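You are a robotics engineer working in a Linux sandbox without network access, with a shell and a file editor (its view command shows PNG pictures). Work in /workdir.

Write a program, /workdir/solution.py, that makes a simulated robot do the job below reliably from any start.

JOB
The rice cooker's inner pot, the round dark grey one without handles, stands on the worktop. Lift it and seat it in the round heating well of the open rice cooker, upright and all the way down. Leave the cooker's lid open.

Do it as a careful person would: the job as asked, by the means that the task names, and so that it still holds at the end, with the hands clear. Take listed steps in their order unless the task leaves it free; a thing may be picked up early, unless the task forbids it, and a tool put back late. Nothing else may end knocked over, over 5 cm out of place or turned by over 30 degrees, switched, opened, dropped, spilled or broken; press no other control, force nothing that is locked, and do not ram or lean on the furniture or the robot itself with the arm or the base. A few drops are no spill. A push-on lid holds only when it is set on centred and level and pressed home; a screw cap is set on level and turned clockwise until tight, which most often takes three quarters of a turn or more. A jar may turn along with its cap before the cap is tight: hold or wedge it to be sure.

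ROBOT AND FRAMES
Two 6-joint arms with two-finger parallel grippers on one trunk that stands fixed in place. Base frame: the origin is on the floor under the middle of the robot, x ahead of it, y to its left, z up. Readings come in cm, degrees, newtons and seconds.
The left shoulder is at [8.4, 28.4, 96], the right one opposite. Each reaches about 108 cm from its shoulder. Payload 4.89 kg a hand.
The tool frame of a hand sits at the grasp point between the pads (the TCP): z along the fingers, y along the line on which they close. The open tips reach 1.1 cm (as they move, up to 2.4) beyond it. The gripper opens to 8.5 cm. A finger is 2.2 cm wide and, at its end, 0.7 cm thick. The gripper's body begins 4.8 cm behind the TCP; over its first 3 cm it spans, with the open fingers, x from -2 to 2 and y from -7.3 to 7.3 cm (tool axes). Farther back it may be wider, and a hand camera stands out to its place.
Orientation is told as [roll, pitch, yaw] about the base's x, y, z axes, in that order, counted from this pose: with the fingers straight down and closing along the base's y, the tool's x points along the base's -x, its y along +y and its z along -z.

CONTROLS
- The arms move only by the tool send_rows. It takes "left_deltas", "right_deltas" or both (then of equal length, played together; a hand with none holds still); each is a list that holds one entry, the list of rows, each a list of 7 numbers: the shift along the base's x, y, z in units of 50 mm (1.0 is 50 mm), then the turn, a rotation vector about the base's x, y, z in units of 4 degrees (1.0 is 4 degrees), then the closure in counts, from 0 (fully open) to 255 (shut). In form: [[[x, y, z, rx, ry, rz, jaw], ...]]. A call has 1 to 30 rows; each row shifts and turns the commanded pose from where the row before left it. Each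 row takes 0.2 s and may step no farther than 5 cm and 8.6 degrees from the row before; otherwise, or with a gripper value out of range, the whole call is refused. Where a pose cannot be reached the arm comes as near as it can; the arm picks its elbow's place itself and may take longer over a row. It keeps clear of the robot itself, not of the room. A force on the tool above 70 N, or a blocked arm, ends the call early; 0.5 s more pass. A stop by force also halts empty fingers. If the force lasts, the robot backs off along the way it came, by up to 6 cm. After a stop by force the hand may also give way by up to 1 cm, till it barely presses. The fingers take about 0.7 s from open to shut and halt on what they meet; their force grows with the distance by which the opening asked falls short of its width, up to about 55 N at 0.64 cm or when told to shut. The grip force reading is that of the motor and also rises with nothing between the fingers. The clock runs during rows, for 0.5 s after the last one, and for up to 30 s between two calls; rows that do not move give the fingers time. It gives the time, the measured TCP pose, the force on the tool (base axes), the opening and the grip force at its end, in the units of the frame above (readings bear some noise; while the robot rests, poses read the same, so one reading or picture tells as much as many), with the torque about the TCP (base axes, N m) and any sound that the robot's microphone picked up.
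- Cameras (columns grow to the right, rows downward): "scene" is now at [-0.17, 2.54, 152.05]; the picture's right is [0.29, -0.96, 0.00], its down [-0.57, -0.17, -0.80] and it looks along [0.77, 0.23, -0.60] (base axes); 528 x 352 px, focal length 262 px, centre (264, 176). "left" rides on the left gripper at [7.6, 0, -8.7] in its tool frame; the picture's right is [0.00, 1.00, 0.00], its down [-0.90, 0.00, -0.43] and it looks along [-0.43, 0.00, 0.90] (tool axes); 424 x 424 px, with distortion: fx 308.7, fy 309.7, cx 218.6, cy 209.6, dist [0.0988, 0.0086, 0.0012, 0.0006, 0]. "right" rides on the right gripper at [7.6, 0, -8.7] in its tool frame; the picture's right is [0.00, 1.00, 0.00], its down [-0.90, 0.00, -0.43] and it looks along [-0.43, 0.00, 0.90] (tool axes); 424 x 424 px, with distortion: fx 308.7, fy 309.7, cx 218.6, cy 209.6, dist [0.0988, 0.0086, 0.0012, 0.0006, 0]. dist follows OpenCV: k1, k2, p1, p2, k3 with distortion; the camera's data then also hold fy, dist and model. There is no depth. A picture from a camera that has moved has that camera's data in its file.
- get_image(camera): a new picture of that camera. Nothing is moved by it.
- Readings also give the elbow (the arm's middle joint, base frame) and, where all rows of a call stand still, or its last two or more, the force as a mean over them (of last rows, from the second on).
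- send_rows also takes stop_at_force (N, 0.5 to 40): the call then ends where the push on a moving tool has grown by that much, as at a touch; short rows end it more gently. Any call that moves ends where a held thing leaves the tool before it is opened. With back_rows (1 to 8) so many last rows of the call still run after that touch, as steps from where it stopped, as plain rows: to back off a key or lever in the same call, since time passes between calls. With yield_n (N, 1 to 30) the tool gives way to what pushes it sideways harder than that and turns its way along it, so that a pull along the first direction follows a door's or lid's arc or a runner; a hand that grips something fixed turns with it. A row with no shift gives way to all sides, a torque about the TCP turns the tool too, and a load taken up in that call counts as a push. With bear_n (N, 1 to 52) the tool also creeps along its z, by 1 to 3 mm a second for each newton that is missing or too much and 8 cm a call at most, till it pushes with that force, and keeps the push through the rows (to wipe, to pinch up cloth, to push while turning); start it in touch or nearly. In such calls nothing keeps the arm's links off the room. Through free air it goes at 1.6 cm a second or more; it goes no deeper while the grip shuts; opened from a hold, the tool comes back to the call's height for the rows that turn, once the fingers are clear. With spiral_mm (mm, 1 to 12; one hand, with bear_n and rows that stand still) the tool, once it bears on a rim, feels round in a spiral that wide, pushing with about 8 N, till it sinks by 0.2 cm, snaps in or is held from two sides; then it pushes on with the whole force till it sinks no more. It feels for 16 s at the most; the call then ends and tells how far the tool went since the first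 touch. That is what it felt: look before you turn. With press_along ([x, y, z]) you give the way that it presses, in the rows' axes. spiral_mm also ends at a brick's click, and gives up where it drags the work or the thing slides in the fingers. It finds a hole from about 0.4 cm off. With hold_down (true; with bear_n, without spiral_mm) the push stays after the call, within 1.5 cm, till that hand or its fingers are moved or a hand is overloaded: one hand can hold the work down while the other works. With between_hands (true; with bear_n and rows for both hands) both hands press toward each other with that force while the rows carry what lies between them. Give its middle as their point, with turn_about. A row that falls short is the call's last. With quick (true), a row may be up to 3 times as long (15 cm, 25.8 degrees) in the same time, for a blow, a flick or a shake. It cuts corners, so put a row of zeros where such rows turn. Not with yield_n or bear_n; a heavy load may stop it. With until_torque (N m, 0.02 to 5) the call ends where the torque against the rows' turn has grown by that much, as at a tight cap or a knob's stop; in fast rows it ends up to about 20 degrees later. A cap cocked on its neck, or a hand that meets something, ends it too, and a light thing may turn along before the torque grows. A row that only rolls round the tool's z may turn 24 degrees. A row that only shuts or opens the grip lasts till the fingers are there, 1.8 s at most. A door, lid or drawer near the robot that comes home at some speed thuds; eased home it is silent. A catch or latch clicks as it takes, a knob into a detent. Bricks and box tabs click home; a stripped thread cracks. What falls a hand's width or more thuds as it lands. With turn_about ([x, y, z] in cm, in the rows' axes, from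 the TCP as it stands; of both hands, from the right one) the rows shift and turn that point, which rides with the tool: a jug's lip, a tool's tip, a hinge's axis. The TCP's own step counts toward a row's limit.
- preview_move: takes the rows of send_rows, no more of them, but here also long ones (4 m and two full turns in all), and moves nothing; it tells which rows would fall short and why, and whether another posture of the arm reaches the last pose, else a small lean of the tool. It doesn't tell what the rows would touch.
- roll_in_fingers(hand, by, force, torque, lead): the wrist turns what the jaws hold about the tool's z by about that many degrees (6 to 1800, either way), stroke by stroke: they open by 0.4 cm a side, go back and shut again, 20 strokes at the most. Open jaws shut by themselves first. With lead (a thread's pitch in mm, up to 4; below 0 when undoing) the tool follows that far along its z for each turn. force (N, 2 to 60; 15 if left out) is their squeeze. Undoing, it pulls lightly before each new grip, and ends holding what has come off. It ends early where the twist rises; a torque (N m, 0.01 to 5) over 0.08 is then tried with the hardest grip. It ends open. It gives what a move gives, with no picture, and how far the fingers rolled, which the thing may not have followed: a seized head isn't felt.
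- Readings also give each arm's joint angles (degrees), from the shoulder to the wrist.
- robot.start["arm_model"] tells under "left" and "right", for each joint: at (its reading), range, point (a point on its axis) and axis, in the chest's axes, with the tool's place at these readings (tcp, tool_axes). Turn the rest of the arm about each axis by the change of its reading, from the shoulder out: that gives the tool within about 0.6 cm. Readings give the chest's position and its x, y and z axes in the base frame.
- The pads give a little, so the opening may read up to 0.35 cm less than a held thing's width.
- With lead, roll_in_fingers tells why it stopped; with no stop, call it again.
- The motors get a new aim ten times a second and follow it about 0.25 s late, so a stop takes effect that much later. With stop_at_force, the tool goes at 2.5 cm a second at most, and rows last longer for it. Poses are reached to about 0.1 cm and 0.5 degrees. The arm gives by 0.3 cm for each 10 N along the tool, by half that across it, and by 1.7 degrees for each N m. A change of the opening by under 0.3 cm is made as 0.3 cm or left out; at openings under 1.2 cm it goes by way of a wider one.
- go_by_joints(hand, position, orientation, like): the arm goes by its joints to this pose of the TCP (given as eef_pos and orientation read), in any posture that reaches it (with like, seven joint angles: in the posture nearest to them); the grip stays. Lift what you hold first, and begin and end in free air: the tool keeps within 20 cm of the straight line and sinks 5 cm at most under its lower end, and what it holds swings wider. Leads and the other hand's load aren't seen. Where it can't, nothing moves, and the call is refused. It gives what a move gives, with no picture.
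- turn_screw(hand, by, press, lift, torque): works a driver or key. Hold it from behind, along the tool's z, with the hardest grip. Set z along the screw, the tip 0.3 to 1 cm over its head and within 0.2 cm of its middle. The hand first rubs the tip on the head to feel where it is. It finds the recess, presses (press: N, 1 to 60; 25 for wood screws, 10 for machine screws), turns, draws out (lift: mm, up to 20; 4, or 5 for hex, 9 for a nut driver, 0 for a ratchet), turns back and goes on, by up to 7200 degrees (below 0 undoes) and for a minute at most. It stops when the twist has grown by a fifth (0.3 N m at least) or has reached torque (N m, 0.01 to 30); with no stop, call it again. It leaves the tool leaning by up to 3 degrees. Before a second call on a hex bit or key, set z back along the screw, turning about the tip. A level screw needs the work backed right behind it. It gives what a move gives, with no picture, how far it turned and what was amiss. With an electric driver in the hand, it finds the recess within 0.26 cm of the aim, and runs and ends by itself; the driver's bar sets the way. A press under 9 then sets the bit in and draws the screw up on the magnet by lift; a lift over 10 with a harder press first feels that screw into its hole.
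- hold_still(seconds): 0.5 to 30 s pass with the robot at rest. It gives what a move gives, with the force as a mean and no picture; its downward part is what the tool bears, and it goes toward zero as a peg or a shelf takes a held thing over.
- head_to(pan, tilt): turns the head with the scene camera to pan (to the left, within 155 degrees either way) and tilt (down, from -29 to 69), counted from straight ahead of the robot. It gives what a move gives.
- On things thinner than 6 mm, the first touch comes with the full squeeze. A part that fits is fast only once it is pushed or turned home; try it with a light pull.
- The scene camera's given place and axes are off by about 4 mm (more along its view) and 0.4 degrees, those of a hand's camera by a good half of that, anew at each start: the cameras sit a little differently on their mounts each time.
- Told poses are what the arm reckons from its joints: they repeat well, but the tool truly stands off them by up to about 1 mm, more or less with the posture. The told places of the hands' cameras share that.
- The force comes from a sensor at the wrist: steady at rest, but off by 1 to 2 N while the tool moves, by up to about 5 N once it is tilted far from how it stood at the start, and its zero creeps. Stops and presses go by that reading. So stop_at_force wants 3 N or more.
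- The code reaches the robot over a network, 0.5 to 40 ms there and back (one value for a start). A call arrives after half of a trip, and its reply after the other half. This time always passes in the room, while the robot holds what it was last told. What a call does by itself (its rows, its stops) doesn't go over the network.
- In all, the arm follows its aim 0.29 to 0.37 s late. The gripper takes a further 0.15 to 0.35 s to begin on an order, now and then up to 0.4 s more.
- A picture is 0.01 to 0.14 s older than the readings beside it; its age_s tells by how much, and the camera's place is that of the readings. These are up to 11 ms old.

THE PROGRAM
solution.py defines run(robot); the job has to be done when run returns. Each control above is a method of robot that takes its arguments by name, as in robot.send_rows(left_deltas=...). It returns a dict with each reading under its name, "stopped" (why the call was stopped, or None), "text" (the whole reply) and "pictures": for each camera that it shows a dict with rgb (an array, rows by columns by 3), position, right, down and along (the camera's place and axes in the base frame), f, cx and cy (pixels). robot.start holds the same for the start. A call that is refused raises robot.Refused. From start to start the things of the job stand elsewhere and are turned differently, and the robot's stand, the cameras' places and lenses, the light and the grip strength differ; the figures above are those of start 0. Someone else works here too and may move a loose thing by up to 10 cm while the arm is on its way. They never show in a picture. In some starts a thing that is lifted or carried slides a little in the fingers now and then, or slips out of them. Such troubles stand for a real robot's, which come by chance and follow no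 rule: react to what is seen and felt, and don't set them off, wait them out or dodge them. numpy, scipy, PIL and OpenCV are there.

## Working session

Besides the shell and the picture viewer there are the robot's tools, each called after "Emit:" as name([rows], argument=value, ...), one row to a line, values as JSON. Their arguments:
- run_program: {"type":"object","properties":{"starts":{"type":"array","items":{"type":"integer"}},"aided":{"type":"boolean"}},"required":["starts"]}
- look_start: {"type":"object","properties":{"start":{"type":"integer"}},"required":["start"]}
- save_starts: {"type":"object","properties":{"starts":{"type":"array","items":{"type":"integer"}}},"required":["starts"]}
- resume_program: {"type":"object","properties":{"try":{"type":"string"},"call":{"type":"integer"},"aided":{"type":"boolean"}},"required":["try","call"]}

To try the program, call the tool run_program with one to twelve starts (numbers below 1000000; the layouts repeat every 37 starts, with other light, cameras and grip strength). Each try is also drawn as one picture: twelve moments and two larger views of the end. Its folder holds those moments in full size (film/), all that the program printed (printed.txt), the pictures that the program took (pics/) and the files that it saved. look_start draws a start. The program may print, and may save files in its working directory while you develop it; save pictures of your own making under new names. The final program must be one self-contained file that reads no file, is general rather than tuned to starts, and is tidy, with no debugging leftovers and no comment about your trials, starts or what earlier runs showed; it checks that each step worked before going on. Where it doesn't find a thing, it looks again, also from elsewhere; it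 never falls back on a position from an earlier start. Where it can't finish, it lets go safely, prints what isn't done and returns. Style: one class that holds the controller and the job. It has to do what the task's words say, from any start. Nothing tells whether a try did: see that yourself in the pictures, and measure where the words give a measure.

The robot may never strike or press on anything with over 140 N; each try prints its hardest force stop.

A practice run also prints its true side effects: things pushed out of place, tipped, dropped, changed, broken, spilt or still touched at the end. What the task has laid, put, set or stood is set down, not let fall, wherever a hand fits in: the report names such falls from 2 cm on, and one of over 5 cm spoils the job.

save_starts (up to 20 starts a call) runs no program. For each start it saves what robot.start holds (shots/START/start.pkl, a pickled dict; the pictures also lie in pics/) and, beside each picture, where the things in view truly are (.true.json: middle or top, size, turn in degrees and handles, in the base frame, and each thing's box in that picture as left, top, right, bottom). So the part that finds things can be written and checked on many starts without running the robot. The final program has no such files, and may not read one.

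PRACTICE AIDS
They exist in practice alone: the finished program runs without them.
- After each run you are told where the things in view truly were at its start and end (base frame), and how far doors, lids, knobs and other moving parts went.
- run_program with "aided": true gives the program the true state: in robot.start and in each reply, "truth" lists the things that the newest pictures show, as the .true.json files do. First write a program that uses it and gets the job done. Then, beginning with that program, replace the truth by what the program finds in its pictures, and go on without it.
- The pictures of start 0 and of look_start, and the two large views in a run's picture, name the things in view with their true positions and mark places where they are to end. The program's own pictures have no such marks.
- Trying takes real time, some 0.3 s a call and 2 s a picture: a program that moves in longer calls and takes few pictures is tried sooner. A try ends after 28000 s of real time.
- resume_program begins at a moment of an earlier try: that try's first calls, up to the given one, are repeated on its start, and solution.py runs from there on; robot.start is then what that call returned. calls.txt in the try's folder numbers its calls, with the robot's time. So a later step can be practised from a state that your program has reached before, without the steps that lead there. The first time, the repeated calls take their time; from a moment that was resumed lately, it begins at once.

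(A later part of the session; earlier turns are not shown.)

Emit:
run_program(starts=[111,112,113,114,115,116,117,118,119,120,121,122])

```text
start 111: the program ran to its end; ended at 72 s after 52 calls; force stops 0; side effects: none; picture: runs/022_start111/film.png
truly, at the start (base frame, cm): rice cooker pot middle [72.2, -4.9, 94.1], turned -136.0 degrees; rice cooker middle [85.1, 47.1, 97.0], turned -45.0 degrees; rice cooker lid middle [96.1, 58.0, 121.6], turned to 91.5 degrees (shut 0.0, open 92.0)
truly, at the end (base frame, cm): rice cooker pot middle [84.7, 47.0, 98.6], turned -102.0 degrees; rice cooker well top [85.0, 47.0, 91.5], turned -45.0 degrees; rice cooker cook key middle [72.8, 38.4, 100.7], slid to -0.0 (shut 0.0, open 0.3)
truly, parts that move: rice cooker lid turns from 0 (shut) to 92 (open) degrees: 91.5 at the start, 91.5 to 91.6 on the way, 91.6 at the end; rice cooker cook key slides from 0 (shut) to 3 (open) mm: -0 at the start, -0 to -0 on the way, -0 at the end; rice cooker stop key slides from 0 (shut) to 3 (open) mm: -0 at the start, -0 to -0 on the way, -0 at the end
Done: the pot is seated in the well and the lid is open.

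start 112: the program ran to its end; ended at 85 s after 65 calls; force stops 0; side effects: none; picture: runs/022_start112/film.png
truly, at the start (base frame, cm): rice cooker pot middle [75.7, 8.2, 94.1], turned -88.0 degrees; rice cooker cook key middle [72.8, 38.3, 100.7], slid to -0.0 (shut 0.0, open 0.3); rice cooker stop key middle [76.4, 34.8, 100.7], slid to -0.0 (shut 0.0, open 0.3); rice cooker middle [85.1, 47.1, 97.0], turned -45.0 degrees; rice cooker lid middle [96.1, 58.0, 121.6], turned to 91.5 degrees (shut 0.0, open 92.0)
truly, at the end (base frame, cm): rice cooker pot middle [84.9, 47.0, 98.6], turned -45.0 degrees; rice cooker well top [85.0, 47.0, 91.5], turned -45.0 degrees; rice cooker cook key middle [72.8, 38.3, 100.7], slid to -0.0 (shut 0.0, open 0.3)
truly, parts that move: rice cooker cook key slides from 0 (shut) to 3 (open) mm: -0 at the start, -0 to -0 on the way, -0 at the end; rice cooker stop key slides from 0 (shut) to 3 (open) mm: -0 at the start, -0 to -0 on the way, -0 at the end; rice cooker lid turns from 0 (shut) to 92 (open) degrees: 91.5 at the start, 91.5 to 91.6 on the way, 91.6 at the end
Done: the pot is seated in the well and the lid is open.

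start 113: the program ran to its end; ended at 73 s after 53 calls; force stops 0; side effects: none; picture: runs/022_start113/film.png
truly, at the start (base frame, cm): rice cooker pot middle [71.0, 0.5, 94.1], turned -144.0 degrees; rice cooker cook key middle [72.8, 38.3, 100.7], slid to -0.0 (shut 0.0, open 0.3); rice cooker stop key middle [76.4, 34.8, 100.7], slid to -0.0 (shut 0.0, open 0.3); rice cooker middle [85.1, 47.1, 97.0], turned -45.0 degrees; rice cooker lid middle [96.1, 58.0, 121.6], turned to 91.5 degrees (shut 0.0, open 92.0)
truly, at the end (base frame, cm): rice cooker pot middle [85.0, 47.1, 98.6], turned -103.0 degrees; rice cooker well top [85.0, 47.0, 91.5], turned -45.0 degrees; rice cooker cook key middle [72.8, 38.4, 100.7], slid to -0.0 (shut 0.0, open 0.3)
truly, parts that move: rice cooker cook key slides from 0 (shut) to 3 (open) mm: -0 at the start, -0 to -0 on the way, -0 at the end; rice cooker stop key slides from 0 (shut) to 3 (open) mm: -0 at the start, -0 to -0 on the way, -0 at the end; rice cooker lid turns from 0 (shut) to 92 (open) degrees: 91.5 at the start, 91.5 to 91.6 on the way, 91.6 at the end
Done: the pot is seated in the well and the lid is open.

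start 114: the program ran to its end; ended at 128 s after 93 calls; force stops 0; side effects: none; picture: runs/022_start114/film.png
truly, at the start (base frame, cm): rice cooker pot middle [70.5, -4.0, 94.1], turned -116.0 degrees; rice cooker cook key middle [72.8, 43.3, 100.7], slid to -0.0 (shut 0.0, open 0.3); rice cooker stop key middle [76.4, 39.8, 100.7], slid to -0.0 (shut 0.0, open 0.3); rice cooker middle [85.1, 52.1, 97.0], turned -45.0 degrees
truly, at the end (base frame, cm): rice cooker pot middle [84.8, 52.0, 98.6], turned -69.0 degrees; rice cooker well top [85.0, 52.0, 91.5], turned -45.0 degrees; rice cooker cook key middle [72.8, 43.4, 100.7], slid to -0.0 (shut 0.0, open 0.3)
truly, parts that move: rice cooker cook key slides from 0 (shut) to 3 (open) mm: -0 at the start, -0 to -0 on the way, -0 at the end; rice cooker stop key slides from 0 (shut) to 3 (open) mm: -0 at the start, -0 to -0 on the way, -0 at the end; rice cooker lid turns from 0 (shut) to 92 (open) degrees: 91.5 at the start, 91.5 to 91.6 on the way, 91.6 at the end
Setback: the pot slipped out of the fingers
Setback: the pot slipped out of the fingers
Done: the pot is seated in the well and the lid is open.

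start 115: the program ran to its end; ended at 84 s after 69 calls; force stops 0; side effects: none; picture: runs/022_start115/film.png
truly, at the start (base frame, cm): rice cooker pot middle [51.1, -53.9, 94.1], turned 41.0 degrees
truly, at the end (base frame, cm): rice cooker pot middle [93.2, -33.8, 98.6], turned 50.0 degrees
truly, parts that move: rice cooker stop key slides from 0 (shut) to 3 (open) mm: -0 at the start, -0 to -0 on the way, -0 at the end; rice cooker cook key slides from 0 (shut) to 3 (open) mm: -0 at the start, -0 to -0 on the way, -0 at the end; rice cooker lid turns from 0 (shut) to 92 (open) degrees: 91.5 at the start, 91.5 to 91.5 on the way, 91.5 at the end
Done: the pot is seated in the well and the lid is open.

start 116: the program ran to its end; ended at 70 s after 53 calls; force stops 0; side effects: none; picture: runs/022_start116/film.png
truly, at the start (base frame, cm): rice cooker pot middle [71.3, 15.0, 94.1], turned 38.0 degrees; rice cooker cook key middle [72.8, 43.3, 100.7], slid to -0.0 (shut 0.0, open 0.3); rice cooker stop key middle [76.4, 39.8, 100.7], slid to -0.0 (shut 0.0, open 0.3); rice cooker middle [85.1, 52.1, 97.0], turned -45.0 degrees
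truly, at the end (base frame, cm): rice cooker pot middle [85.0, 51.8, 98.6], turned 70.0 degrees; rice cooker well top [85.0, 52.0, 91.5], turned -45.0 degrees; rice cooker cook key middle [72.8, 43.4, 100.7], slid to -0.0 (shut 0.0, open 0.3)
truly, parts that move: rice cooker cook key slides from 0 (shut) to 3 (open) mm: -0 at the start, -0 to -0 on the way, -0 at the end; rice cooker stop key slides from 0 (shut) to 3 (open) mm: -0 at the start, -0 to -0 on the way, -0 at the end; rice cooker lid turns from 0 (shut) to 92 (open) degrees: 91.5 at the start, 91.5 to 91.6 on the way, 91.6 at the end
Done: the pot is seated in the well and the lid is open.

start 117: the program ran to its end; ended at 73 s after 53 calls; force stops 0; side effects: none; picture: runs/022_start117/film.png
truly, at the start (base frame, cm): rice cooker pot middle [70.0, 0.5, 94.1], turned -9.0 degrees; rice cooker cook key middle [72.8, 38.3, 100.7], slid to -0.0 (shut 0.0, open 0.3); rice cooker stop key middle [76.4, 34.8, 100.7], slid to -0.0 (shut 0.0, open 0.3); rice cooker middle [85.1, 47.1, 97.0], turned -45.0 degrees
truly, at the end (base frame, cm): rice cooker pot middle [84.8, 47.0, 98.6], turned 16.0 degrees; rice cooker well top [85.0, 47.0, 91.5], turned -45.0 degrees; rice cooker cook key middle [72.8, 38.4, 100.7], slid to -0.0 (shut 0.0, open 0.3)
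truly, parts that move: rice cooker cook key slides from 0 (shut) to 3 (open) mm: -0 at the start, -0 to -0 on the way, -0 at the end; rice cooker stop key slides from 0 (shut) to 3 (open) mm: -0 at the start, -0 to -0 on the way, -0 at the end; rice cooker lid turns from 0 (shut) to 92 (open) degrees: 91.5 at the start, 91.5 to 91.6 on the way, 91.6 at the end
Done: the pot is seated in the well and the lid is open.

start 118: the program ran to its end; ended at 70 s after 53 calls; force stops 0; side effects: none; picture: runs/022_start118/film.png
truly, at the start (base frame, cm): rice cooker pot middle [72.3, 6.3, 94.1], turned -167.0 degrees; rice cooker middle [85.1, 47.1, 97.0], turned -45.0 degrees; rice cooker lid middle [96.1, 58.0, 121.6], turned to 91.5 degrees (shut 0.0, open 92.0)
truly, at the end (base frame, cm): rice cooker pot middle [85.0, 46.8, 98.6], turned -136.0 degrees; rice cooker well top [85.0, 47.0, 91.5], turned -45.0 degrees; rice cooker cook key middle [72.8, 38.4, 100.7], slid to -0.0 (shut 0.0, open 0.3)
truly, parts that move: rice cooker lid turns from 0 (shut) to 92 (open) degrees: 91.5 at the start, 91.5 to 91.6 on the way, 91.6 at the end; rice cooker cook key slides from 0 (shut) to 3 (open) mm: -0 at the start, -0 to -0 on the way, -0 at the end; rice cooker stop key slides from 0 (shut) to 3 (open) mm: -0 at the start, -0 to -0 on the way, -0 at the end
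Done: the pot is seated in the well and the lid is open.

start 119: the program ran to its end; ended at 75 s after 53 calls; force stops 0; side effects: none; picture: runs/022_start119/film.png
truly, at the start (base frame, cm): rice cooker pot middle [72.7, 1.2, 94.1], turned -164.0 degrees; rice cooker cook key middle [72.8, 38.3, 100.7], slid to -0.0 (shut 0.0, open 0.3); rice cooker stop key middle [76.4, 34.8, 100.7], slid to -0.0 (shut 0.0, open 0.3); rice cooker middle [85.1, 47.1, 97.0], turned -45.0 degrees
truly, at the end (base frame, cm): rice cooker pot middle [84.7, 47.1, 98.6], turned -132.0 degrees; rice cooker well top [85.0, 47.0, 91.5], turned -45.0 degrees; rice cooker cook key middle [72.8, 38.3, 100.7], slid to -0.0 (shut 0.0, open 0.3)
truly, parts that move: rice cooker cook key slides from 0 (shut) to 3 (open) mm: -0 at the start, -0 to -0 on the way, -0 at the end; rice cooker stop key slides from 0 (shut) to 3 (open) mm: -0 at the start, -0 to -0 on the way, -0 at the end; rice cooker lid turns from 0 (shut) to 92 (open) degrees: 91.5 at the start, 91.5 to 91.6 on the way, 91.6 at the end
Done: the pot is seated in the well and the lid is open.

start 120: the program ran to its end; ended at 72 s after 52 calls; force stops 0; side effects: none; picture: runs/022_start120/film.png
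truly, at the start (base frame, cm): rice cooker pot middle [75.8, 0.5, 94.1], turned -7.0 degrees; rice cooker cook key middle [72.8, 33.3, 100.7], slid to -0.0 (shut 0.0, open 0.3); rice cooker stop key middle [76.4, 29.8, 100.7], slid to -0.0 (shut 0.0, open 0.3)
truly, at the end (base frame, cm): rice cooker pot middle [84.6, 42.0, 98.6], turned 15.0 degrees; rice cooker well top [85.0, 42.0, 91.5], turned -45.0 degrees; rice cooker cook key middle [72.8, 33.4, 100.7], slid to -0.0 (shut 0.0, open 0.3)
truly, parts that move: rice cooker cook key slides from 0 (shut) to 3 (open) mm: -0 at the start, -0 to -0 on the way, -0 at the end; rice cooker stop key slides from 0 (shut) to 3 (open) mm: -0 at the start, -0 to -0 on the way, -0 at the end; rice cooker lid turns from 0 (shut) to 92 (open) degrees: 91.5 at the start, 91.5 to 91.6 on the way, 91.6 at the end
Done: the pot is seated in the well and the lid is open.

start 121: the program ran to its end; ended at 87 s after 65 calls; force stops 0; side effects: none; picture: runs/022_start121/film.png
truly, at the start (base frame, cm): rice cooker pot middle [70.2, 10.3, 94.1], turned 85.0 degrees; rice cooker cook key middle [72.8, 38.3, 100.7], slid to -0.0 (shut 0.0, open 0.3); rice cooker stop key middle [76.4, 34.8, 100.7], slid to -0.0 (shut 0.0, open 0.3)
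truly, at the end (base frame, cm): rice cooker pot middle [84.9, 47.2, 98.6], turned 104.0 degrees; rice cooker well top [85.0, 47.0, 91.5], turned -45.0 degrees; rice cooker cook key middle [72.8, 38.4, 100.7], slid to -0.0 (shut 0.0, open 0.3)
truly, parts that move: rice cooker cook key slides from 0 (shut) to 3 (open) mm: -0 at the start, -0 to -0 on the way, -0 at the end; rice cooker stop key slides from 0 (shut) to 3 (open) mm: -0 at the start, -0 to -0 on the way, -0 at the end; rice cooker lid turns from 0 (shut) to 92 (open) degrees: 91.5 at the start, 91.5 to 91.6 on the way, 91.6 at the end
Done: the pot is seated in the well and the lid is open.

start 122: the program ran to its end; ended at 72 s after 56 calls; force stops 0; side effects: none; picture: runs/022_start122/film.png
truly, at the start (base frame, cm): rice cooker pot middle [75.8, 6.3, 94.1], turned 1.0 degrees; rice cooker cook key middle [77.8, 33.3, 100.7], slid to -0.0 (shut 0.0, open 0.3); rice cooker stop key middle [81.4, 29.8, 100.7], slid to -0.0 (shut 0.0, open 0.3)
truly, at the end (base frame, cm): rice cooker pot middle [90.2, 42.1, 98.6], turned 21.0 degrees; rice cooker well top [90.0, 42.0, 91.5], turned -45.0 degrees
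truly, parts that move: rice cooker cook key slides from 0 (shut) to 3 (open) mm: -0 at the start, -0 to -0 on the way, -0 at the end; rice cooker stop key slides from 0 (shut) to 3 (open) mm: -0 at the start, -0 to -0 on the way, -0 at the end; rice cooker lid turns from 0 (shut) to 92 (open) degrees: 91.5 at the start, 91.5 to 91.6 on the way, 91.6 at the end
Done: the pot is seated in the well and the lid is open.
```

View /workdir/runs/022_start114/film.png

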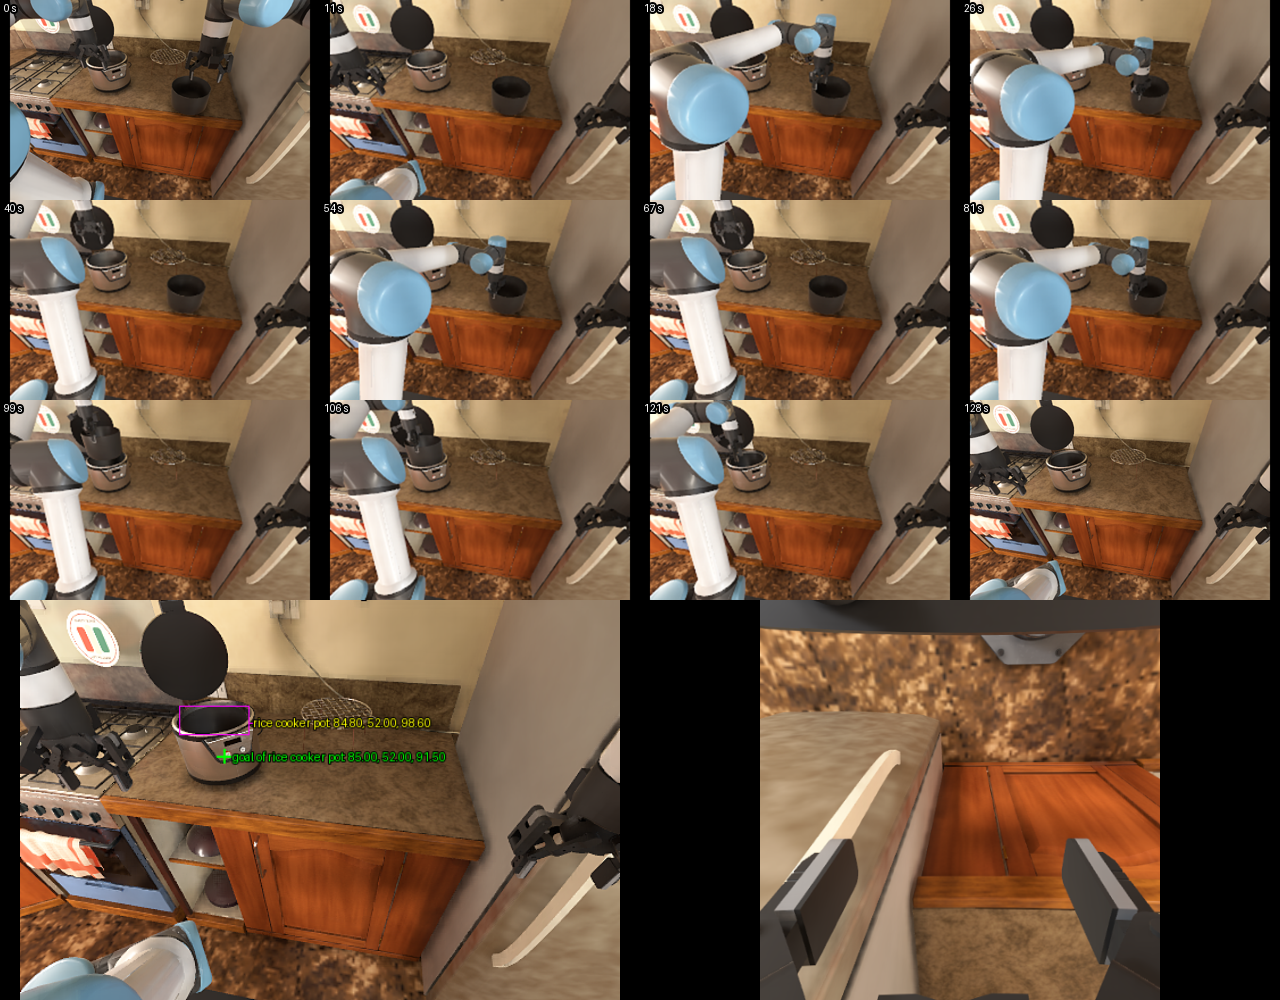

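View /workdir/runs/022_start115/film.png

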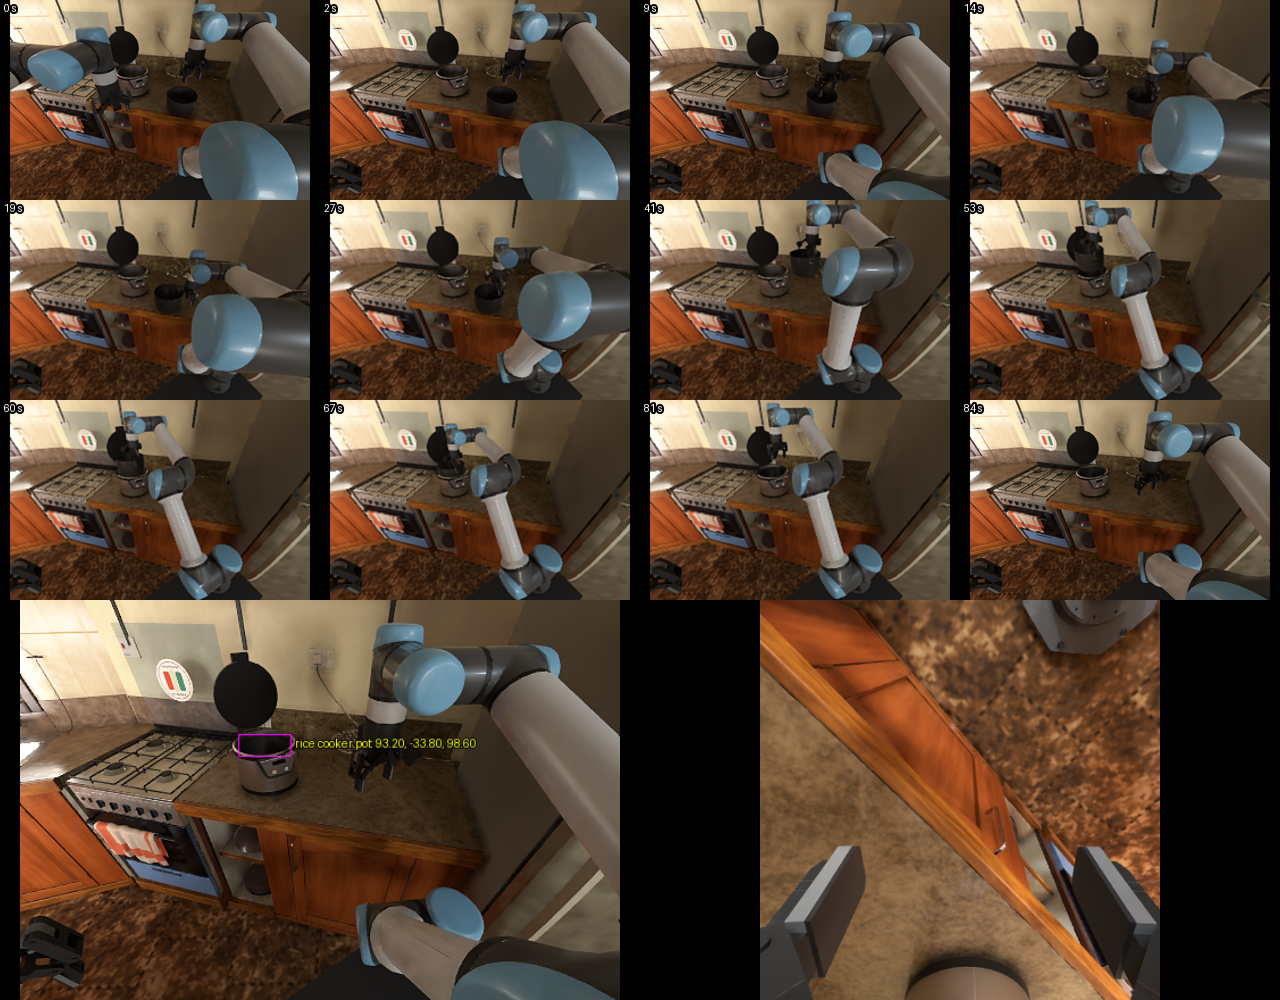

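```bash
cd /workdir && cut -c1-150 runs/022_start114/calls.txt | sed -n 20,62p
```

```text
20 26.3 s send_rows
21 26.4 s get_image
22 27.8 s send_rows
23 27.9 s preview_move
24 29.3 s send_rows
25 32.0 s send_rows
26 34.3 s send_rows
27 34.3 s preview_move
28 35.8 s send_rows
29 35.8 s preview_move
30 40.0 s send_rows
31 40.1 s get_image
32 40.1 s preview_move
33 43.4 s send_rows
34 43.5 s get_image
35 43.5 s preview_move
36 46.8 s send_rows
37 46.8 s get_image
38 46.9 s preview_move
39 51.1 s send_rows
40 51.2 s get_image
41 54.0 s send_rows
42 54.1 s get_image
43 55.7 s send_rows
44 58.6 s send_rows
45 60.8 s send_rows
46 60.9 s preview_move
47 62.3 s send_rows
48 62.4 s preview_move
49 66.8 s send_rows
50 66.8 s get_image
51 67.0 s preview_move
52 70.0 s send_rows
53 70.1 s get_image
54 70.2 s preview_move
55 73.6 s send_rows
56 73.7 s get_image
57 73.7 s preview_move
58 77.8 s send_rows
59 77.8 s get_image
60 80.7 s send_rows
61 80.7 s get_image
62 82.2 s send_rows
```

Emit:
run_program(starts=[123,124,125,126,127,128,129,130,131,132,133,134])

```text
start 123: the program ran to its end; ended at 74 s after 56 calls; force stops 0; side effects: none; picture: runs/023_start123/film.png
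truly, at the start (base frame, cm): rice cooker pot middle [74.4, 13.2, 94.1], turned 17.0 degrees; rice cooker cook key middle [72.8, 43.3, 100.7], slid to -0.0 (shut 0.0, open 0.3); rice cooker stop key middle [76.4, 39.8, 100.7], slid to -0.0 (shut 0.0, open 0.3)
truly, at the end (base frame, cm): rice cooker pot middle [84.8, 52.0, 98.6], turned 51.0 degrees; rice cooker well top [85.0, 52.0, 91.5], turned -45.0 degrees; rice cooker cook key middle [72.8, 43.4, 100.7], slid to -0.0 (shut 0.0, open 0.3)
truly, parts that move: rice cooker cook key slides from 0 (shut) to 3 (open) mm: -0 at the start, -0 to -0 on the way, -0 at the end; rice cooker stop key slides from 0 (shut) to 3 (open) mm: -0 at the start, -0 to -0 on the way, -0 at the end; rice cooker lid turns from 0 (shut) to 92 (open) degrees: 91.5 at the start, 91.5 to 91.5 on the way, 91.5 at the end
Done: the pot is seated in the well and the lid is open.

start 124: the program ran to its end; ended at 86 s after 65 calls; force stops 0; side effects: none; picture: runs/023_start124/film.png
truly, at the start (base frame, cm): rice cooker pot middle [72.6, 2.2, 94.1], turned 180.0 degrees; rice cooker middle [85.1, 42.1, 97.0], turned -45.0 degrees; rice cooker lid middle [96.1, 53.0, 121.6], turned to 91.5 degrees (shut 0.0, open 92.0)
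truly, at the end (base frame, cm): rice cooker pot middle [84.6, 41.9, 98.6], turned -139.0 degrees; rice cooker well top [85.0, 42.0, 91.5], turned -45.0 degrees
truly, parts that move: rice cooker lid turns from 0 (shut) to 92 (open) degrees: 91.5 at the start, 91.5 to 91.5 on the way, 91.5 at the end; rice cooker cook key slides from 0 (shut) to 3 (open) mm: -0 at the start, -0 to -0 on the way, -0 at the end; rice cooker stop key slides from 0 (shut) to 3 (open) mm: -0 at the start, -0 to -0 on the way, -0 at the end
Done: the pot is seated in the well and the lid is open.

start 125: the program ran to its end; ended at 85 s after 65 calls; force stops 0; side effects: none; picture: runs/023_start125/film.png
truly, at the start (base frame, cm): rice cooker pot middle [74.7, -2.5, 94.1], turned 96.0 degrees; rice cooker cook key middle [72.8, 38.3, 100.7], slid to -0.0 (shut 0.0, open 0.3); rice cooker stop key middle [76.4, 34.8, 100.7], slid to -0.0 (shut 0.0, open 0.3)
truly, at the end (base frame, cm): rice cooker pot middle [84.7, 46.7, 98.6], turned 138.0 degrees; rice cooker well top [85.0, 47.0, 91.5], turned -45.0 degrees; rice cooker cook key middle [72.8, 38.3, 100.7], slid to -0.0 (shut 0.0, open 0.3)
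truly, parts that move: rice cooker cook key slides from 0 (shut) to 3 (open) mm: -0 at the start, -0 to -0 on the way, -0 at the end; rice cooker stop key slides from 0 (shut) to 3 (open) mm: -0 at the start, -0 to -0 on the way, -0 at the end; rice cooker lid turns from 0 (shut) to 92 (open) degrees: 91.5 at the start, 91.5 to 91.6 on the way, 91.6 at the end
Done: the pot is seated in the well and the lid is open.

start 126: the program ran to its end; ended at 98 s after 75 calls; force stops 0; side effects: none; picture: runs/023_start126/film.png
truly, at the start (base frame, cm): rice cooker pot middle [74.6, 1.0, 94.1], turned 98.0 degrees; rice cooker cook key middle [72.8, 28.3, 100.7], slid to -0.0 (shut 0.0, open 0.3); rice cooker stop key middle [76.4, 24.8, 100.7], slid to -0.0 (shut 0.0, open 0.3); rice cooker middle [85.1, 37.1, 97.0], turned -45.0 degrees
truly, at the end (base frame, cm): rice cooker pot middle [84.9, 37.3, 98.6], turned 132.0 degrees; rice cooker well top [85.0, 37.0, 91.5], turned -45.0 degrees
truly, parts that move: rice cooker cook key slides from 0 (shut) to 3 (open) mm: -0 at the start, -0 to -0 on the way, -0 at the end; rice cooker stop key slides from 0 (shut) to 3 (open) mm: -0 at the start, -0 to -0 on the way, -0 at the end; rice cooker lid turns from 0 (shut) to 92 (open) degrees: 91.5 at the start, 91.5 to 91.6 on the way, 91.6 at the end
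Setback: the pot slipped out of the fingers
Done: the pot is seated in the well and the lid is open.

start 127: the program ran to its end; ended at 84 s after 65 calls; force stops 0; side effects: none; picture: runs/023_start127/film.png
truly, at the start (base frame, cm): rice cooker pot middle [71.9, 6.1, 94.1], turned 60.0 degrees; rice cooker middle [85.1, 42.1, 97.0], turned -45.0 degrees
truly, at the end (base frame, cm): rice cooker pot middle [84.9, 42.0, 98.6], turned 98.0 degrees; rice cooker well top [85.0, 42.0, 91.5], turned -45.0 degrees
truly, parts that move: rice cooker lid turns from 0 (shut) to 92 (open) degrees: 91.5 at the start, 91.5 to 91.6 on the way, 91.6 at the end; rice cooker cook key slides from 0 (shut) to 3 (open) mm: -0 at the start, -0 to -0 on the way, -0 at the end; rice cooker stop key slides from 0 (shut) to 3 (open) mm: -0 at the start, -0 to -0 on the way, -0 at the end
Done: the pot is seated in the well and the lid is open.

start 128: the program ran to its end; ended at 137 s after 102 calls; force stops 0; side effects: none; picture: runs/023_start128/film.png
truly, at the start (base frame, cm): rice cooker pot middle [73.9, 13.4, 94.1], turned 22.0 degrees; rice cooker cook key middle [72.8, 43.3, 100.7], slid to -0.0 (shut 0.0, open 0.3); rice cooker stop key middle [76.4, 39.8, 100.7], slid to -0.0 (shut 0.0, open 0.3); rice cooker middle [85.1, 52.1, 97.0], turned -45.0 degrees
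truly, at the end (base frame, cm): rice cooker pot middle [84.8, 52.0, 98.6], turned 81.0 degrees; rice cooker well top [85.0, 52.0, 91.5], turned -45.0 degrees; rice cooker cook key middle [72.8, 43.3, 100.7], slid to -0.0 (shut 0.0, open 0.3)
truly, parts that move: rice cooker cook key slides from 0 (shut) to 3 (open) mm: -0 at the start, -0 to -0 on the way, -0 at the end; rice cooker stop key slides from 0 (shut) to 3 (open) mm: -0 at the start, -0 to -0 on the way, -0 at the end; rice cooker lid turns from 0 (shut) to 92 (open) degrees: 91.5 at the start, 91.5 to 91.6 on the way, 91.6 at the end
Setback: the pot slipped out of the fingers
Setback: the pot met something on its way
Done: the pot is seated in the well and the lid is open.

start 129: the program ran to its end; ended at 110 s after 86 calls; force stops 0; side effects: none; picture: runs/023_start129/film.png
truly, at the start (base frame, cm): rice cooker pot middle [71.8, 7.0, 94.1], turned 58.0 degrees; rice cooker middle [85.1, 47.1, 97.0], turned -45.0 degrees; rice cooker lid middle [96.1, 58.0, 121.6], turned to 91.5 degrees (shut 0.0, open 92.0)
truly, at the end (base frame, cm): rice cooker pot middle [84.7, 46.8, 98.6], turned 79.0 degrees; rice cooker well top [85.0, 47.0, 91.5], turned -45.0 degrees; rice cooker cook key middle [72.8, 38.3, 100.7], slid to -0.0 (shut 0.0, open 0.3)
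truly, parts that move: rice cooker lid turns from 0 (shut) to 92 (open) degrees: 91.5 at the start, 91.5 to 91.6 on the way, 91.6 at the end; rice cooker cook key slides from 0 (shut) to 3 (open) mm: -0 at the start, -0 to -0 on the way, -0 at the end; rice cooker stop key slides from 0 (shut) to 3 (open) mm: -0 at the start, -0 to -0 on the way, -0 at the end
Setback: the pot slipped out of the fingers
Done: the pot is seated in the well and the lid is open.

start 130: the program ran to its end; ended at 87 s after 65 calls; force stops 0; side effects: none; picture: runs/023_start130/film.png
truly, at the start (base frame, cm): rice cooker pot middle [70.1, -0.6, 94.1], turned 72.0 degrees; rice cooker cook key middle [72.8, 38.3, 100.7], slid to -0.0 (shut 0.0, open 0.3); rice cooker stop key middle [76.4, 34.8, 100.7], slid to -0.0 (shut 0.0, open 0.3)
truly, at the end (base frame, cm): rice cooker pot middle [84.9, 47.1, 98.6], turned 107.0 degrees; rice cooker well top [85.0, 47.0, 91.5], turned -45.0 degrees; rice cooker cook key middle [72.8, 38.3, 100.7], slid to -0.0 (shut 0.0, open 0.3)
truly, parts that move: rice cooker cook key slides from 0 (shut) to 3 (open) mm: -0 at the start, -0 to -0 on the way, -0 at the end; rice cooker stop key slides from 0 (shut) to 3 (open) mm: -0 at the start, -0 to -0 on the way, -0 at the end; rice cooker lid turns from 0 (shut) to 92 (open) degrees: 91.5 at the start, 91.5 to 91.6 on the way, 91.6 at the end
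Done: the pot is seated in the well and the lid is open.

start 131: the program ran to its end; ended at 103 s after 76 calls; force stops 0; side effects: none; picture: runs/023_start131/film.png
truly, at the start (base frame, cm): rice cooker pot middle [73.8, 1.5, 94.1], turned 98.0 degrees; rice cooker cook key middle [72.8, 28.3, 100.7], slid to -0.0 (shut 0.0, open 0.3); rice cooker lid middle [96.1, 48.0, 121.6], turned to 91.5 degrees (shut 0.0, open 92.0); rice cooker middle [85.1, 37.1, 97.0], turned -45.0 degrees
truly, at the end (base frame, cm): rice cooker pot middle [84.8, 37.3, 98.6], turned 131.0 degrees; rice cooker well top [85.0, 37.0, 91.5], turned -45.0 degrees
truly, parts that move: rice cooker cook key slides from 0 (shut) to 3 (open) mm: -0 at the start, -0 to -0 on the way, -0 at the end; rice cooker lid turns from 0 (shut) to 92 (open) degrees: 91.5 at the start, 91.5 to 91.6 on the way, 91.6 at the end; rice cooker stop key slides from 0 (shut) to 3 (open) mm: -0 at the start, -0 to -0 on the way, -0 at the end
Setback: the pot slipped out of the fingers
Done: the pot is seated in the well and the lid is open.

start 132: the program ran to its end; ended at 82 s after 65 calls; force stops 0; side effects: none; picture: runs/023_start132/film.png
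truly, at the start (base frame, cm): rice cooker pot middle [74.6, 13.6, 94.1], turned -83.0 degrees; rice cooker cook key middle [72.8, 38.3, 100.7], slid to -0.0 (shut 0.0, open 0.3); rice cooker stop key middle [76.4, 34.8, 100.7], slid to -0.0 (shut 0.0, open 0.3); rice cooker middle [85.1, 47.1, 97.0], turned -45.0 degrees
truly, at the end (base frame, cm): rice cooker pot middle [84.7, 47.1, 98.6], turned -68.0 degrees; rice cooker well top [85.0, 47.0, 91.5], turned -45.0 degrees; rice cooker cook key middle [72.8, 38.4, 100.7], slid to -0.0 (shut 0.0, open 0.3)
truly, parts that move: rice cooker cook key slides from 0 (shut) to 3 (open) mm: -0 at the start, -0 to -0 on the way, -0 at the end; rice cooker stop key slides from 0 (shut) to 3 (open) mm: -0 at the start, -0 to -0 on the way, -0 at the end; rice cooker lid turns from 0 (shut) to 92 (open) degrees: 91.5 at the start, 91.5 to 91.6 on the way, 91.6 at the end
Done: the pot is seated in the well and the lid is open.

start 133: the program ran to its end; ended at 70 s after 52 calls; force stops 0; side effects: none; picture: runs/023_start133/film.png
truly, at the start (base frame, cm): rice cooker pot middle [69.4, -0.5, 94.1], turned -178.0 degrees; rice cooker cook key middle [72.8, 38.3, 100.7], slid to -0.0 (shut 0.0, open 0.3); rice cooker stop key middle [76.4, 34.8, 100.7], slid to -0.0 (shut 0.0, open 0.3)
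truly, at the end (base frame, cm): rice cooker pot middle [84.7, 47.0, 98.6], turned -132.0 degrees; rice cooker well top [85.0, 47.0, 91.5], turned -45.0 degrees; rice cooker cook key middle [72.8, 38.3, 100.7], slid to -0.0 (shut 0.0, open 0.3)
truly, parts that move: rice cooker cook key slides from 0 (shut) to 3 (open) mm: -0 at the start, -0 to -0 on the way, -0 at the end; rice cooker stop key slides from 0 (shut) to 3 (open) mm: -0 at the start, -0 to -0 on the way, -0 at the end; rice cooker lid turns from 0 (shut) to 92 (open) degrees: 91.5 at the start, 91.5 to 91.5 on the way, 91.5 at the end
Done: the pot is seated in the well and the lid is open.

start 134: the program ran to its end; ended at 73 s after 53 calls; force stops 0; side effects: none; picture: runs/023_start134/film.png
truly, at the start (base frame, cm): rice cooker pot middle [71.6, 19.0, 94.1], turned -87.0 degrees; rice cooker cook key middle [72.8, 43.3, 100.7], slid to -0.0 (shut 0.0, open 0.3); rice cooker stop key middle [76.4, 39.8, 100.7], slid to -0.0 (shut 0.0, open 0.3); rice cooker middle [85.1, 52.1, 97.0], turned -45.0 degrees
truly, at the end (base frame, cm): rice cooker pot middle [84.9, 52.1, 98.6], turned -72.0 degrees; rice cooker well top [85.0, 52.0, 91.5], turned -45.0 degrees; rice cooker cook key middle [72.8, 43.4, 100.7], slid to -0.0 (shut 0.0, open 0.3)
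truly, parts that move: rice cooker cook key slides from 0 (shut) to 3 (open) mm: -0 at the start, -0 to -0 on the way, -0 at the end; rice cooker stop key slides from 0 (shut) to 3 (open) mm: -0 at the start, -0 to -0 on the way, -0 at the end; rice cooker lid turns from 0 (shut) to 92 (open) degrees: 91.5 at the start, 91.5 to 91.6 on the way, 91.6 at the end
Done: the pot is seated in the well and the lid is open.
```

Emit:
run_program(starts=[135,136,137,138,139,140,141,142,143,144,145,146])

```text
start 135: the program ran to its end; ended at 73 s after 53 calls; force stops 0; side effects: none; picture: runs/024_start135/film.png
truly, at the start (base frame, cm): rice cooker pot middle [72.3, -4.6, 94.1], turned 162.0 degrees; rice cooker middle [85.1, 47.1, 97.0], turned -45.0 degrees; rice cooker lid middle [96.1, 58.0, 121.6], turned to 91.5 degrees (shut 0.0, open 92.0)
truly, at the end (base frame, cm): rice cooker pot middle [84.7, 46.9, 98.6], turned -162.0 degrees; rice cooker well top [85.0, 47.0, 91.5], turned -45.0 degrees; rice cooker cook key middle [72.8, 38.4, 100.7], slid to -0.0 (shut 0.0, open 0.3)
truly, parts that move: rice cooker lid turns from 0 (shut) to 92 (open) degrees: 91.5 at the start, 91.5 to 91.6 on the way, 91.6 at the end; rice cooker cook key slides from 0 (shut) to 3 (open) mm: -0 at the start, -0 to -0 on the way, -0 at the end; rice cooker stop key slides from 0 (shut) to 3 (open) mm: -0 at the start, -0 to -0 on the way, -0 at the end
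Done: the pot is seated in the well and the lid is open.

start 136: the program ran to its end; ended at 69 s after 53 calls; force stops 0; side effects: none; picture: runs/024_start136/film.png
truly, at the start (base frame, cm): rice cooker pot middle [74.0, -3.1, 94.1], turned 98.0 degrees; rice cooker middle [85.1, 42.1, 97.0], turned -45.0 degrees; rice cooker lid middle [96.1, 53.0, 121.6], turned to 91.5 degrees (shut 0.0, open 92.0)
truly, at the end (base frame, cm): rice cooker pot middle [84.5, 41.9, 98.6], turned 135.0 degrees; rice cooker well top [85.0, 42.0, 91.5], turned -45.0 degrees; rice cooker cook key middle [72.8, 33.4, 100.7], slid to -0.0 (shut 0.0, open 0.3)
truly, parts that move: rice cooker lid turns from 0 (shut) to 92 (open) degrees: 91.5 at the start, 91.5 to 91.7 on the way, 91.7 at the end; rice cooker cook key slides from 0 (shut) to 3 (open) mm: -0 at the start, -0 to -0 on the way, -0 at the end; rice cooker stop key slides from 0 (shut) to 3 (open) mm: -0 at the start, -0 to -0 on the way, -0 at the end
Done: the pot is seated in the well and the lid is open.

start 137: the program ran to its end; ended at 70 s after 53 calls; force stops 0; side effects: none; picture: runs/024_start137/film.png
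truly, at the start (base frame, cm): rice cooker pot middle [73.8, -1.5, 94.1], turned -160.0 degrees; rice cooker cook key middle [72.8, 38.3, 100.7], slid to -0.0 (shut 0.0, open 0.3); rice cooker stop key middle [76.4, 34.8, 100.7], slid to -0.0 (shut 0.0, open 0.3); rice cooker middle [85.1, 47.1, 97.0], turned -45.0 degrees; rice cooker lid middle [96.1, 58.0, 121.6], turned to 91.5 degrees (shut 0.0, open 92.0)
truly, at the end (base frame, cm): rice cooker pot middle [84.7, 47.0, 98.6], turned -132.0 degrees; rice cooker well top [85.0, 47.0, 91.5], turned -45.0 degrees; rice cooker cook key middle [72.8, 38.3, 100.7], slid to -0.0 (shut 0.0, open 0.3)
truly, parts that move: rice cooker cook key slides from 0 (shut) to 3 (open) mm: -0 at the start, -0 to -0 on the way, -0 at the end; rice cooker stop key slides from 0 (shut) to 3 (open) mm: -0 at the start, -0 to -0 on the way, -0 at the end; rice cooker lid turns from 0 (shut) to 92 (open) degrees: 91.5 at the start, 91.5 to 91.6 on the way, 91.6 at the end
Done: the pot is seated in the well and the lid is open.

start 138: the program ran to its end; ended at 70 s after 53 calls; force stops 0; side effects: none; picture: runs/024_start138/film.png
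truly, at the start (base frame, cm): rice cooker pot middle [74.1, 9.0, 94.1], turned 111.0 degrees; rice cooker middle [85.1, 47.1, 97.0], turned -45.0 degrees; rice cooker lid middle [96.1, 58.0, 121.6], turned to 91.5 degrees (shut 0.0, open 92.0)
truly, at the end (base frame, cm): rice cooker pot middle [84.7, 47.1, 98.6], turned 139.0 degrees; rice cooker well top [85.0, 47.0, 91.5], turned -45.0 degrees; rice cooker cook key middle [72.8, 38.3, 100.7], slid to -0.0 (shut 0.0, open 0.3)
truly, parts that move: rice cooker lid turns from 0 (shut) to 92 (open) degrees: 91.5 at the start, 91.5 to 91.6 on the way, 91.6 at the end; rice cooker cook key slides from 0 (shut) to 3 (open) mm: -0 at the start, -0 to -0 on the way, -0 at the end; rice cooker stop key slides from 0 (shut) to 3 (open) mm: -0 at the start, -0 to -0 on the way, -0 at the end
Done: the pot is seated in the well and the lid is open.

start 139: the program ran to its end; ended at 72 s after 56 calls; force stops 0; side effects: none; picture: runs/024_start139/film.png
truly, at the start (base frame, cm): rice cooker pot middle [70.5, 10.3, 94.1], turned -83.0 degrees; rice cooker cook key middle [72.8, 38.3, 100.7], slid to -0.0 (shut 0.0, open 0.3); rice cooker stop key middle [76.4, 34.8, 100.7], slid to -0.0 (shut 0.0, open 0.3)
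truly, at the end (base frame, cm): rice cooker pot middle [84.7, 47.1, 98.6], turned -43.0 degrees; rice cooker well top [85.0, 47.0, 91.5], turned -45.0 degrees; rice cooker cook key middle [72.8, 38.3, 100.7], slid to -0.0 (shut 0.0, open 0.3)
truly, parts that move: rice cooker cook key slides from 0 (shut) to 3 (open) mm: -0 at the start, -0 to -0 on the way, -0 at the end; rice cooker stop key slides from 0 (shut) to 3 (open) mm: -0 at the start, -0 to -0 on the way, -0 at the end; rice cooker lid turns from 0 (shut) to 92 (open) degrees: 91.5 at the start, 91.5 to 91.6 on the way, 91.6 at the end
Done: the pot is seated in the well and the lid is open.

start 140: the program ran to its end; ended at 71 s after 53 calls; force stops 0; side effects: none; picture: runs/024_start140/film.png
truly, at the start (base frame, cm): rice cooker pot middle [73.4, 4.4, 94.1], turned 165.0 degrees; rice cooker cook key middle [72.8, 38.3, 100.7], slid to -0.0 (shut 0.0, open 0.3); rice cooker middle [85.1, 47.1, 97.0], turned -45.0 degrees
truly, at the end (base frame, cm): rice cooker pot middle [84.7, 47.1, 98.6], turned -161.0 degrees; rice cooker well top [85.0, 47.0, 91.5], turned -45.0 degrees; rice cooker cook key middle [72.8, 38.3, 100.7], slid to -0.0 (shut 0.0, open 0.3)
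truly, parts that move: rice cooker cook key slides from 0 (shut) to 3 (open) mm: -0 at the start, -0 to -0 on the way, -0 at the end; rice cooker lid turns from 0 (shut) to 92 (open) degrees: 91.5 at the start, 91.5 to 91.6 on the way, 91.6 at the end; rice cooker stop key slides from 0 (shut) to 3 (open) mm: -0 at the start, -0 to -0 on the way, -0 at the end
Done: the pot is seated in the well and the lid is open.

start 141: the program ran to its end; ended at 83 s after 65 calls; force stops 0; side effects: none; picture: runs/024_start141/film.png
truly, at the start (base frame, cm): rice cooker pot middle [71.2, 10.8, 94.1], turned 152.0 degrees; rice cooker cook key middle [72.8, 43.3, 100.7], slid to -0.0 (shut 0.0, open 0.3); rice cooker stop key middle [76.4, 39.8, 100.7], slid to -0.0 (shut 0.0, open 0.3)
truly, at the end (base frame, cm): rice cooker pot middle [84.9, 51.9, 98.6], turned -179.0 degrees; rice cooker well top [85.0, 52.0, 91.5], turned -45.0 degrees; rice cooker cook key middle [72.8, 43.3, 100.7], slid to -0.0 (shut 0.0, open 0.3)
truly, parts that move: rice cooker cook key slides from 0 (shut) to 3 (open) mm: -0 at the start, -0 to -0 on the way, -0 at the end; rice cooker stop key slides from 0 (shut) to 3 (open) mm: -0 at the start, -0 to -0 on the way, -0 at the end; rice cooker lid turns from 0 (shut) to 92 (open) degrees: 91.5 at the start, 91.5 to 91.6 on the way, 91.6 at the end
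Done: the pot is seated in the well and the lid is open.

start 142: the program ran to its end; ended at 73 s after 53 calls; force stops 0; side effects: none; picture: runs/024_start142/film.png
truly, at the start (base frame, cm): rice cooker pot middle [75.3, 8.6, 94.1], turned 179.0 degrees; rice cooker cook key middle [72.8, 38.3, 100.7], slid to -0.0 (shut 0.0, open 0.3); rice cooker stop key middle [76.4, 34.8, 100.7], slid to -0.0 (shut 0.0, open 0.3); rice cooker middle [85.1, 47.1, 97.0], turned -45.0 degrees; rice cooker lid middle [96.1, 58.0, 121.6], turned to 91.5 degrees (shut 0.0, open 92.0)
truly, at the end (base frame, cm): rice cooker pot middle [84.8, 47.1, 98.6], turned -163.0 degrees; rice cooker well top [85.0, 47.0, 91.5], turned -45.0 degrees; rice cooker cook key middle [72.8, 38.4, 100.7], slid to -0.0 (shut 0.0, open 0.3)
truly, parts that move: rice cooker cook key slides from 0 (shut) to 3 (open) mm: -0 at the start, -0 to -0 on the way, -0 at the end; rice cooker stop key slides from 0 (shut) to 3 (open) mm: -0 at the start, -0 to -0 on the way, -0 at the end; rice cooker lid turns from 0 (shut) to 92 (open) degrees: 91.5 at the start, 91.5 to 91.6 on the way, 91.6 at the end
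Done: the pot is seated in the well and the lid is open.

start 143: the program ran to its end; ended at 75 s after 56 calls; force stops 0; side effects: none; picture: runs/024_start143/film.png
truly, at the start (base frame, cm): rice cooker pot middle [71.9, 0.3, 94.1], turned -86.0 degrees; rice cooker cook key middle [72.8, 33.3, 100.7], slid to -0.0 (shut 0.0, open 0.3); rice cooker stop key middle [76.4, 29.8, 100.7], slid to -0.0 (shut 0.0, open 0.3); rice cooker middle [85.1, 42.1, 97.0], turned -45.0 degrees; rice cooker lid middle [96.1, 53.0, 121.6], turned to 91.5 degrees (shut 0.0, open 92.0)
truly, at the end (base frame, cm): rice cooker pot middle [84.6, 42.3, 98.6], turned -46.0 degrees; rice cooker well top [85.0, 42.0, 91.5], turned -45.0 degrees
truly, parts that move: rice cooker cook key slides from 0 (shut) to 3 (open) mm: -0 at the start, -0 to -0 on the way, -0 at the end; rice cooker stop key slides from 0 (shut) to 3 (open) mm: -0 at the start, -0 to -0 on the way, -0 at the end; rice cooker lid turns from 0 (shut) to 92 (open) degrees: 91.5 at the start, 91.5 to 91.6 on the way, 91.6 at the end
Done: the pot is seated in the well and the lid is open.

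start 144: the program ran to its end; ended at 71 s after 53 calls; force stops 0; side effects: none; picture: runs/024_start144/film.png
truly, at the start (base frame, cm): rice cooker pot middle [71.3, 13.1, 94.1], turned 6.0 degrees; rice cooker cook key middle [72.8, 43.3, 100.7], slid to -0.0 (shut 0.0, open 0.3); rice cooker stop key middle [76.4, 39.8, 100.7], slid to -0.0 (shut 0.0, open 0.3)
truly, at the end (base frame, cm): rice cooker pot middle [84.7, 52.2, 98.6], turned 42.0 degrees; rice cooker well top [85.0, 52.0, 91.5], turned -45.0 degrees; rice cooker cook key middle [72.8, 43.4, 100.7], slid to -0.0 (shut 0.0, open 0.3)
truly, parts that move: rice cooker cook key slides from 0 (shut) to 3 (open) mm: -0 at the start, -0 to -0 on the way, -0 at the end; rice cooker stop key slides from 0 (shut) to 3 (open) mm: -0 at the start, -0 to -0 on the way, -0 at the end; rice cooker lid turns from 0 (shut) to 92 (open) degrees: 91.5 at the start, 91.5 to 91.6 on the way, 91.6 at the end
Done: the pot is seated in the well and the lid is open.

start 145: the program ran to its end; ended at 73 s after 53 calls; force stops 0; side effects: none; picture: runs/024_start145/film.png
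truly, at the start (base frame, cm): rice cooker pot middle [70.9, 7.6, 94.1], turned 72.0 degrees; rice cooker middle [85.1, 47.1, 97.0], turned -45.0 degrees; rice cooker lid middle [96.1, 58.0, 121.6], turned to 91.5 degrees (shut 0.0, open 92.0)
truly, at the end (base frame, cm): rice cooker pot middle [84.5, 47.1, 98.6], turned 108.0 degrees; rice cooker well top [85.0, 47.0, 91.5], turned -45.0 degrees; rice cooker cook key middle [72.8, 38.4, 100.7], slid to -0.0 (shut 0.0, open 0.3)
truly, parts that move: rice cooker lid turns from 0 (shut) to 92 (open) degrees: 91.5 at the start, 91.5 to 91.6 on the way, 91.6 at the end; rice cooker cook key slides from 0 (shut) to 3 (open) mm: -0 at the start, -0 to -0 on the way, -0 at the end; rice cooker stop key slides from 0 (shut) to 3 (open) mm: -0 at the start, -0 to -0 on the way, -0 at the end
Done: the pot is seated in the well and the lid is open.

start 146: the program ran to its end; ended at 71 s after 53 calls; force stops 0; side effects: none; picture: runs/024_start146/film.png
truly, at the start (base frame, cm): rice cooker pot middle [72.3, 2.5, 94.1], turned -74.0 degrees; rice cooker cook key middle [72.8, 38.3, 100.7], slid to -0.0 (shut 0.0, open 0.3); rice cooker stop key middle [76.4, 34.8, 100.7], slid to -0.0 (shut 0.0, open 0.3); rice cooker middle [85.1, 47.1, 97.0], turned -45.0 degrees
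truly, at the end (base frame, cm): rice cooker pot middle [84.6, 47.0, 98.6], turned -42.0 degrees; rice cooker well top [85.0, 47.0, 91.5], turned -45.0 degrees; rice cooker cook key middle [72.8, 38.4, 100.7], slid to -0.0 (shut 0.0, open 0.3)
truly, parts that move: rice cooker cook key slides from 0 (shut) to 3 (open) mm: -0 at the start, -0 to -0 on the way, -0 at the end; rice cooker stop key slides from 0 (shut) to 3 (open) mm: -0 at the start, -0 to -0 on the way, -0 at the end; rice cooker lid turns from 0 (shut) to 92 (open) degrees: 91.5 at the start, 91.5 to 91.5 on the way, 91.5 at the end
Done: the pot is seated in the well and the lid is open.
```

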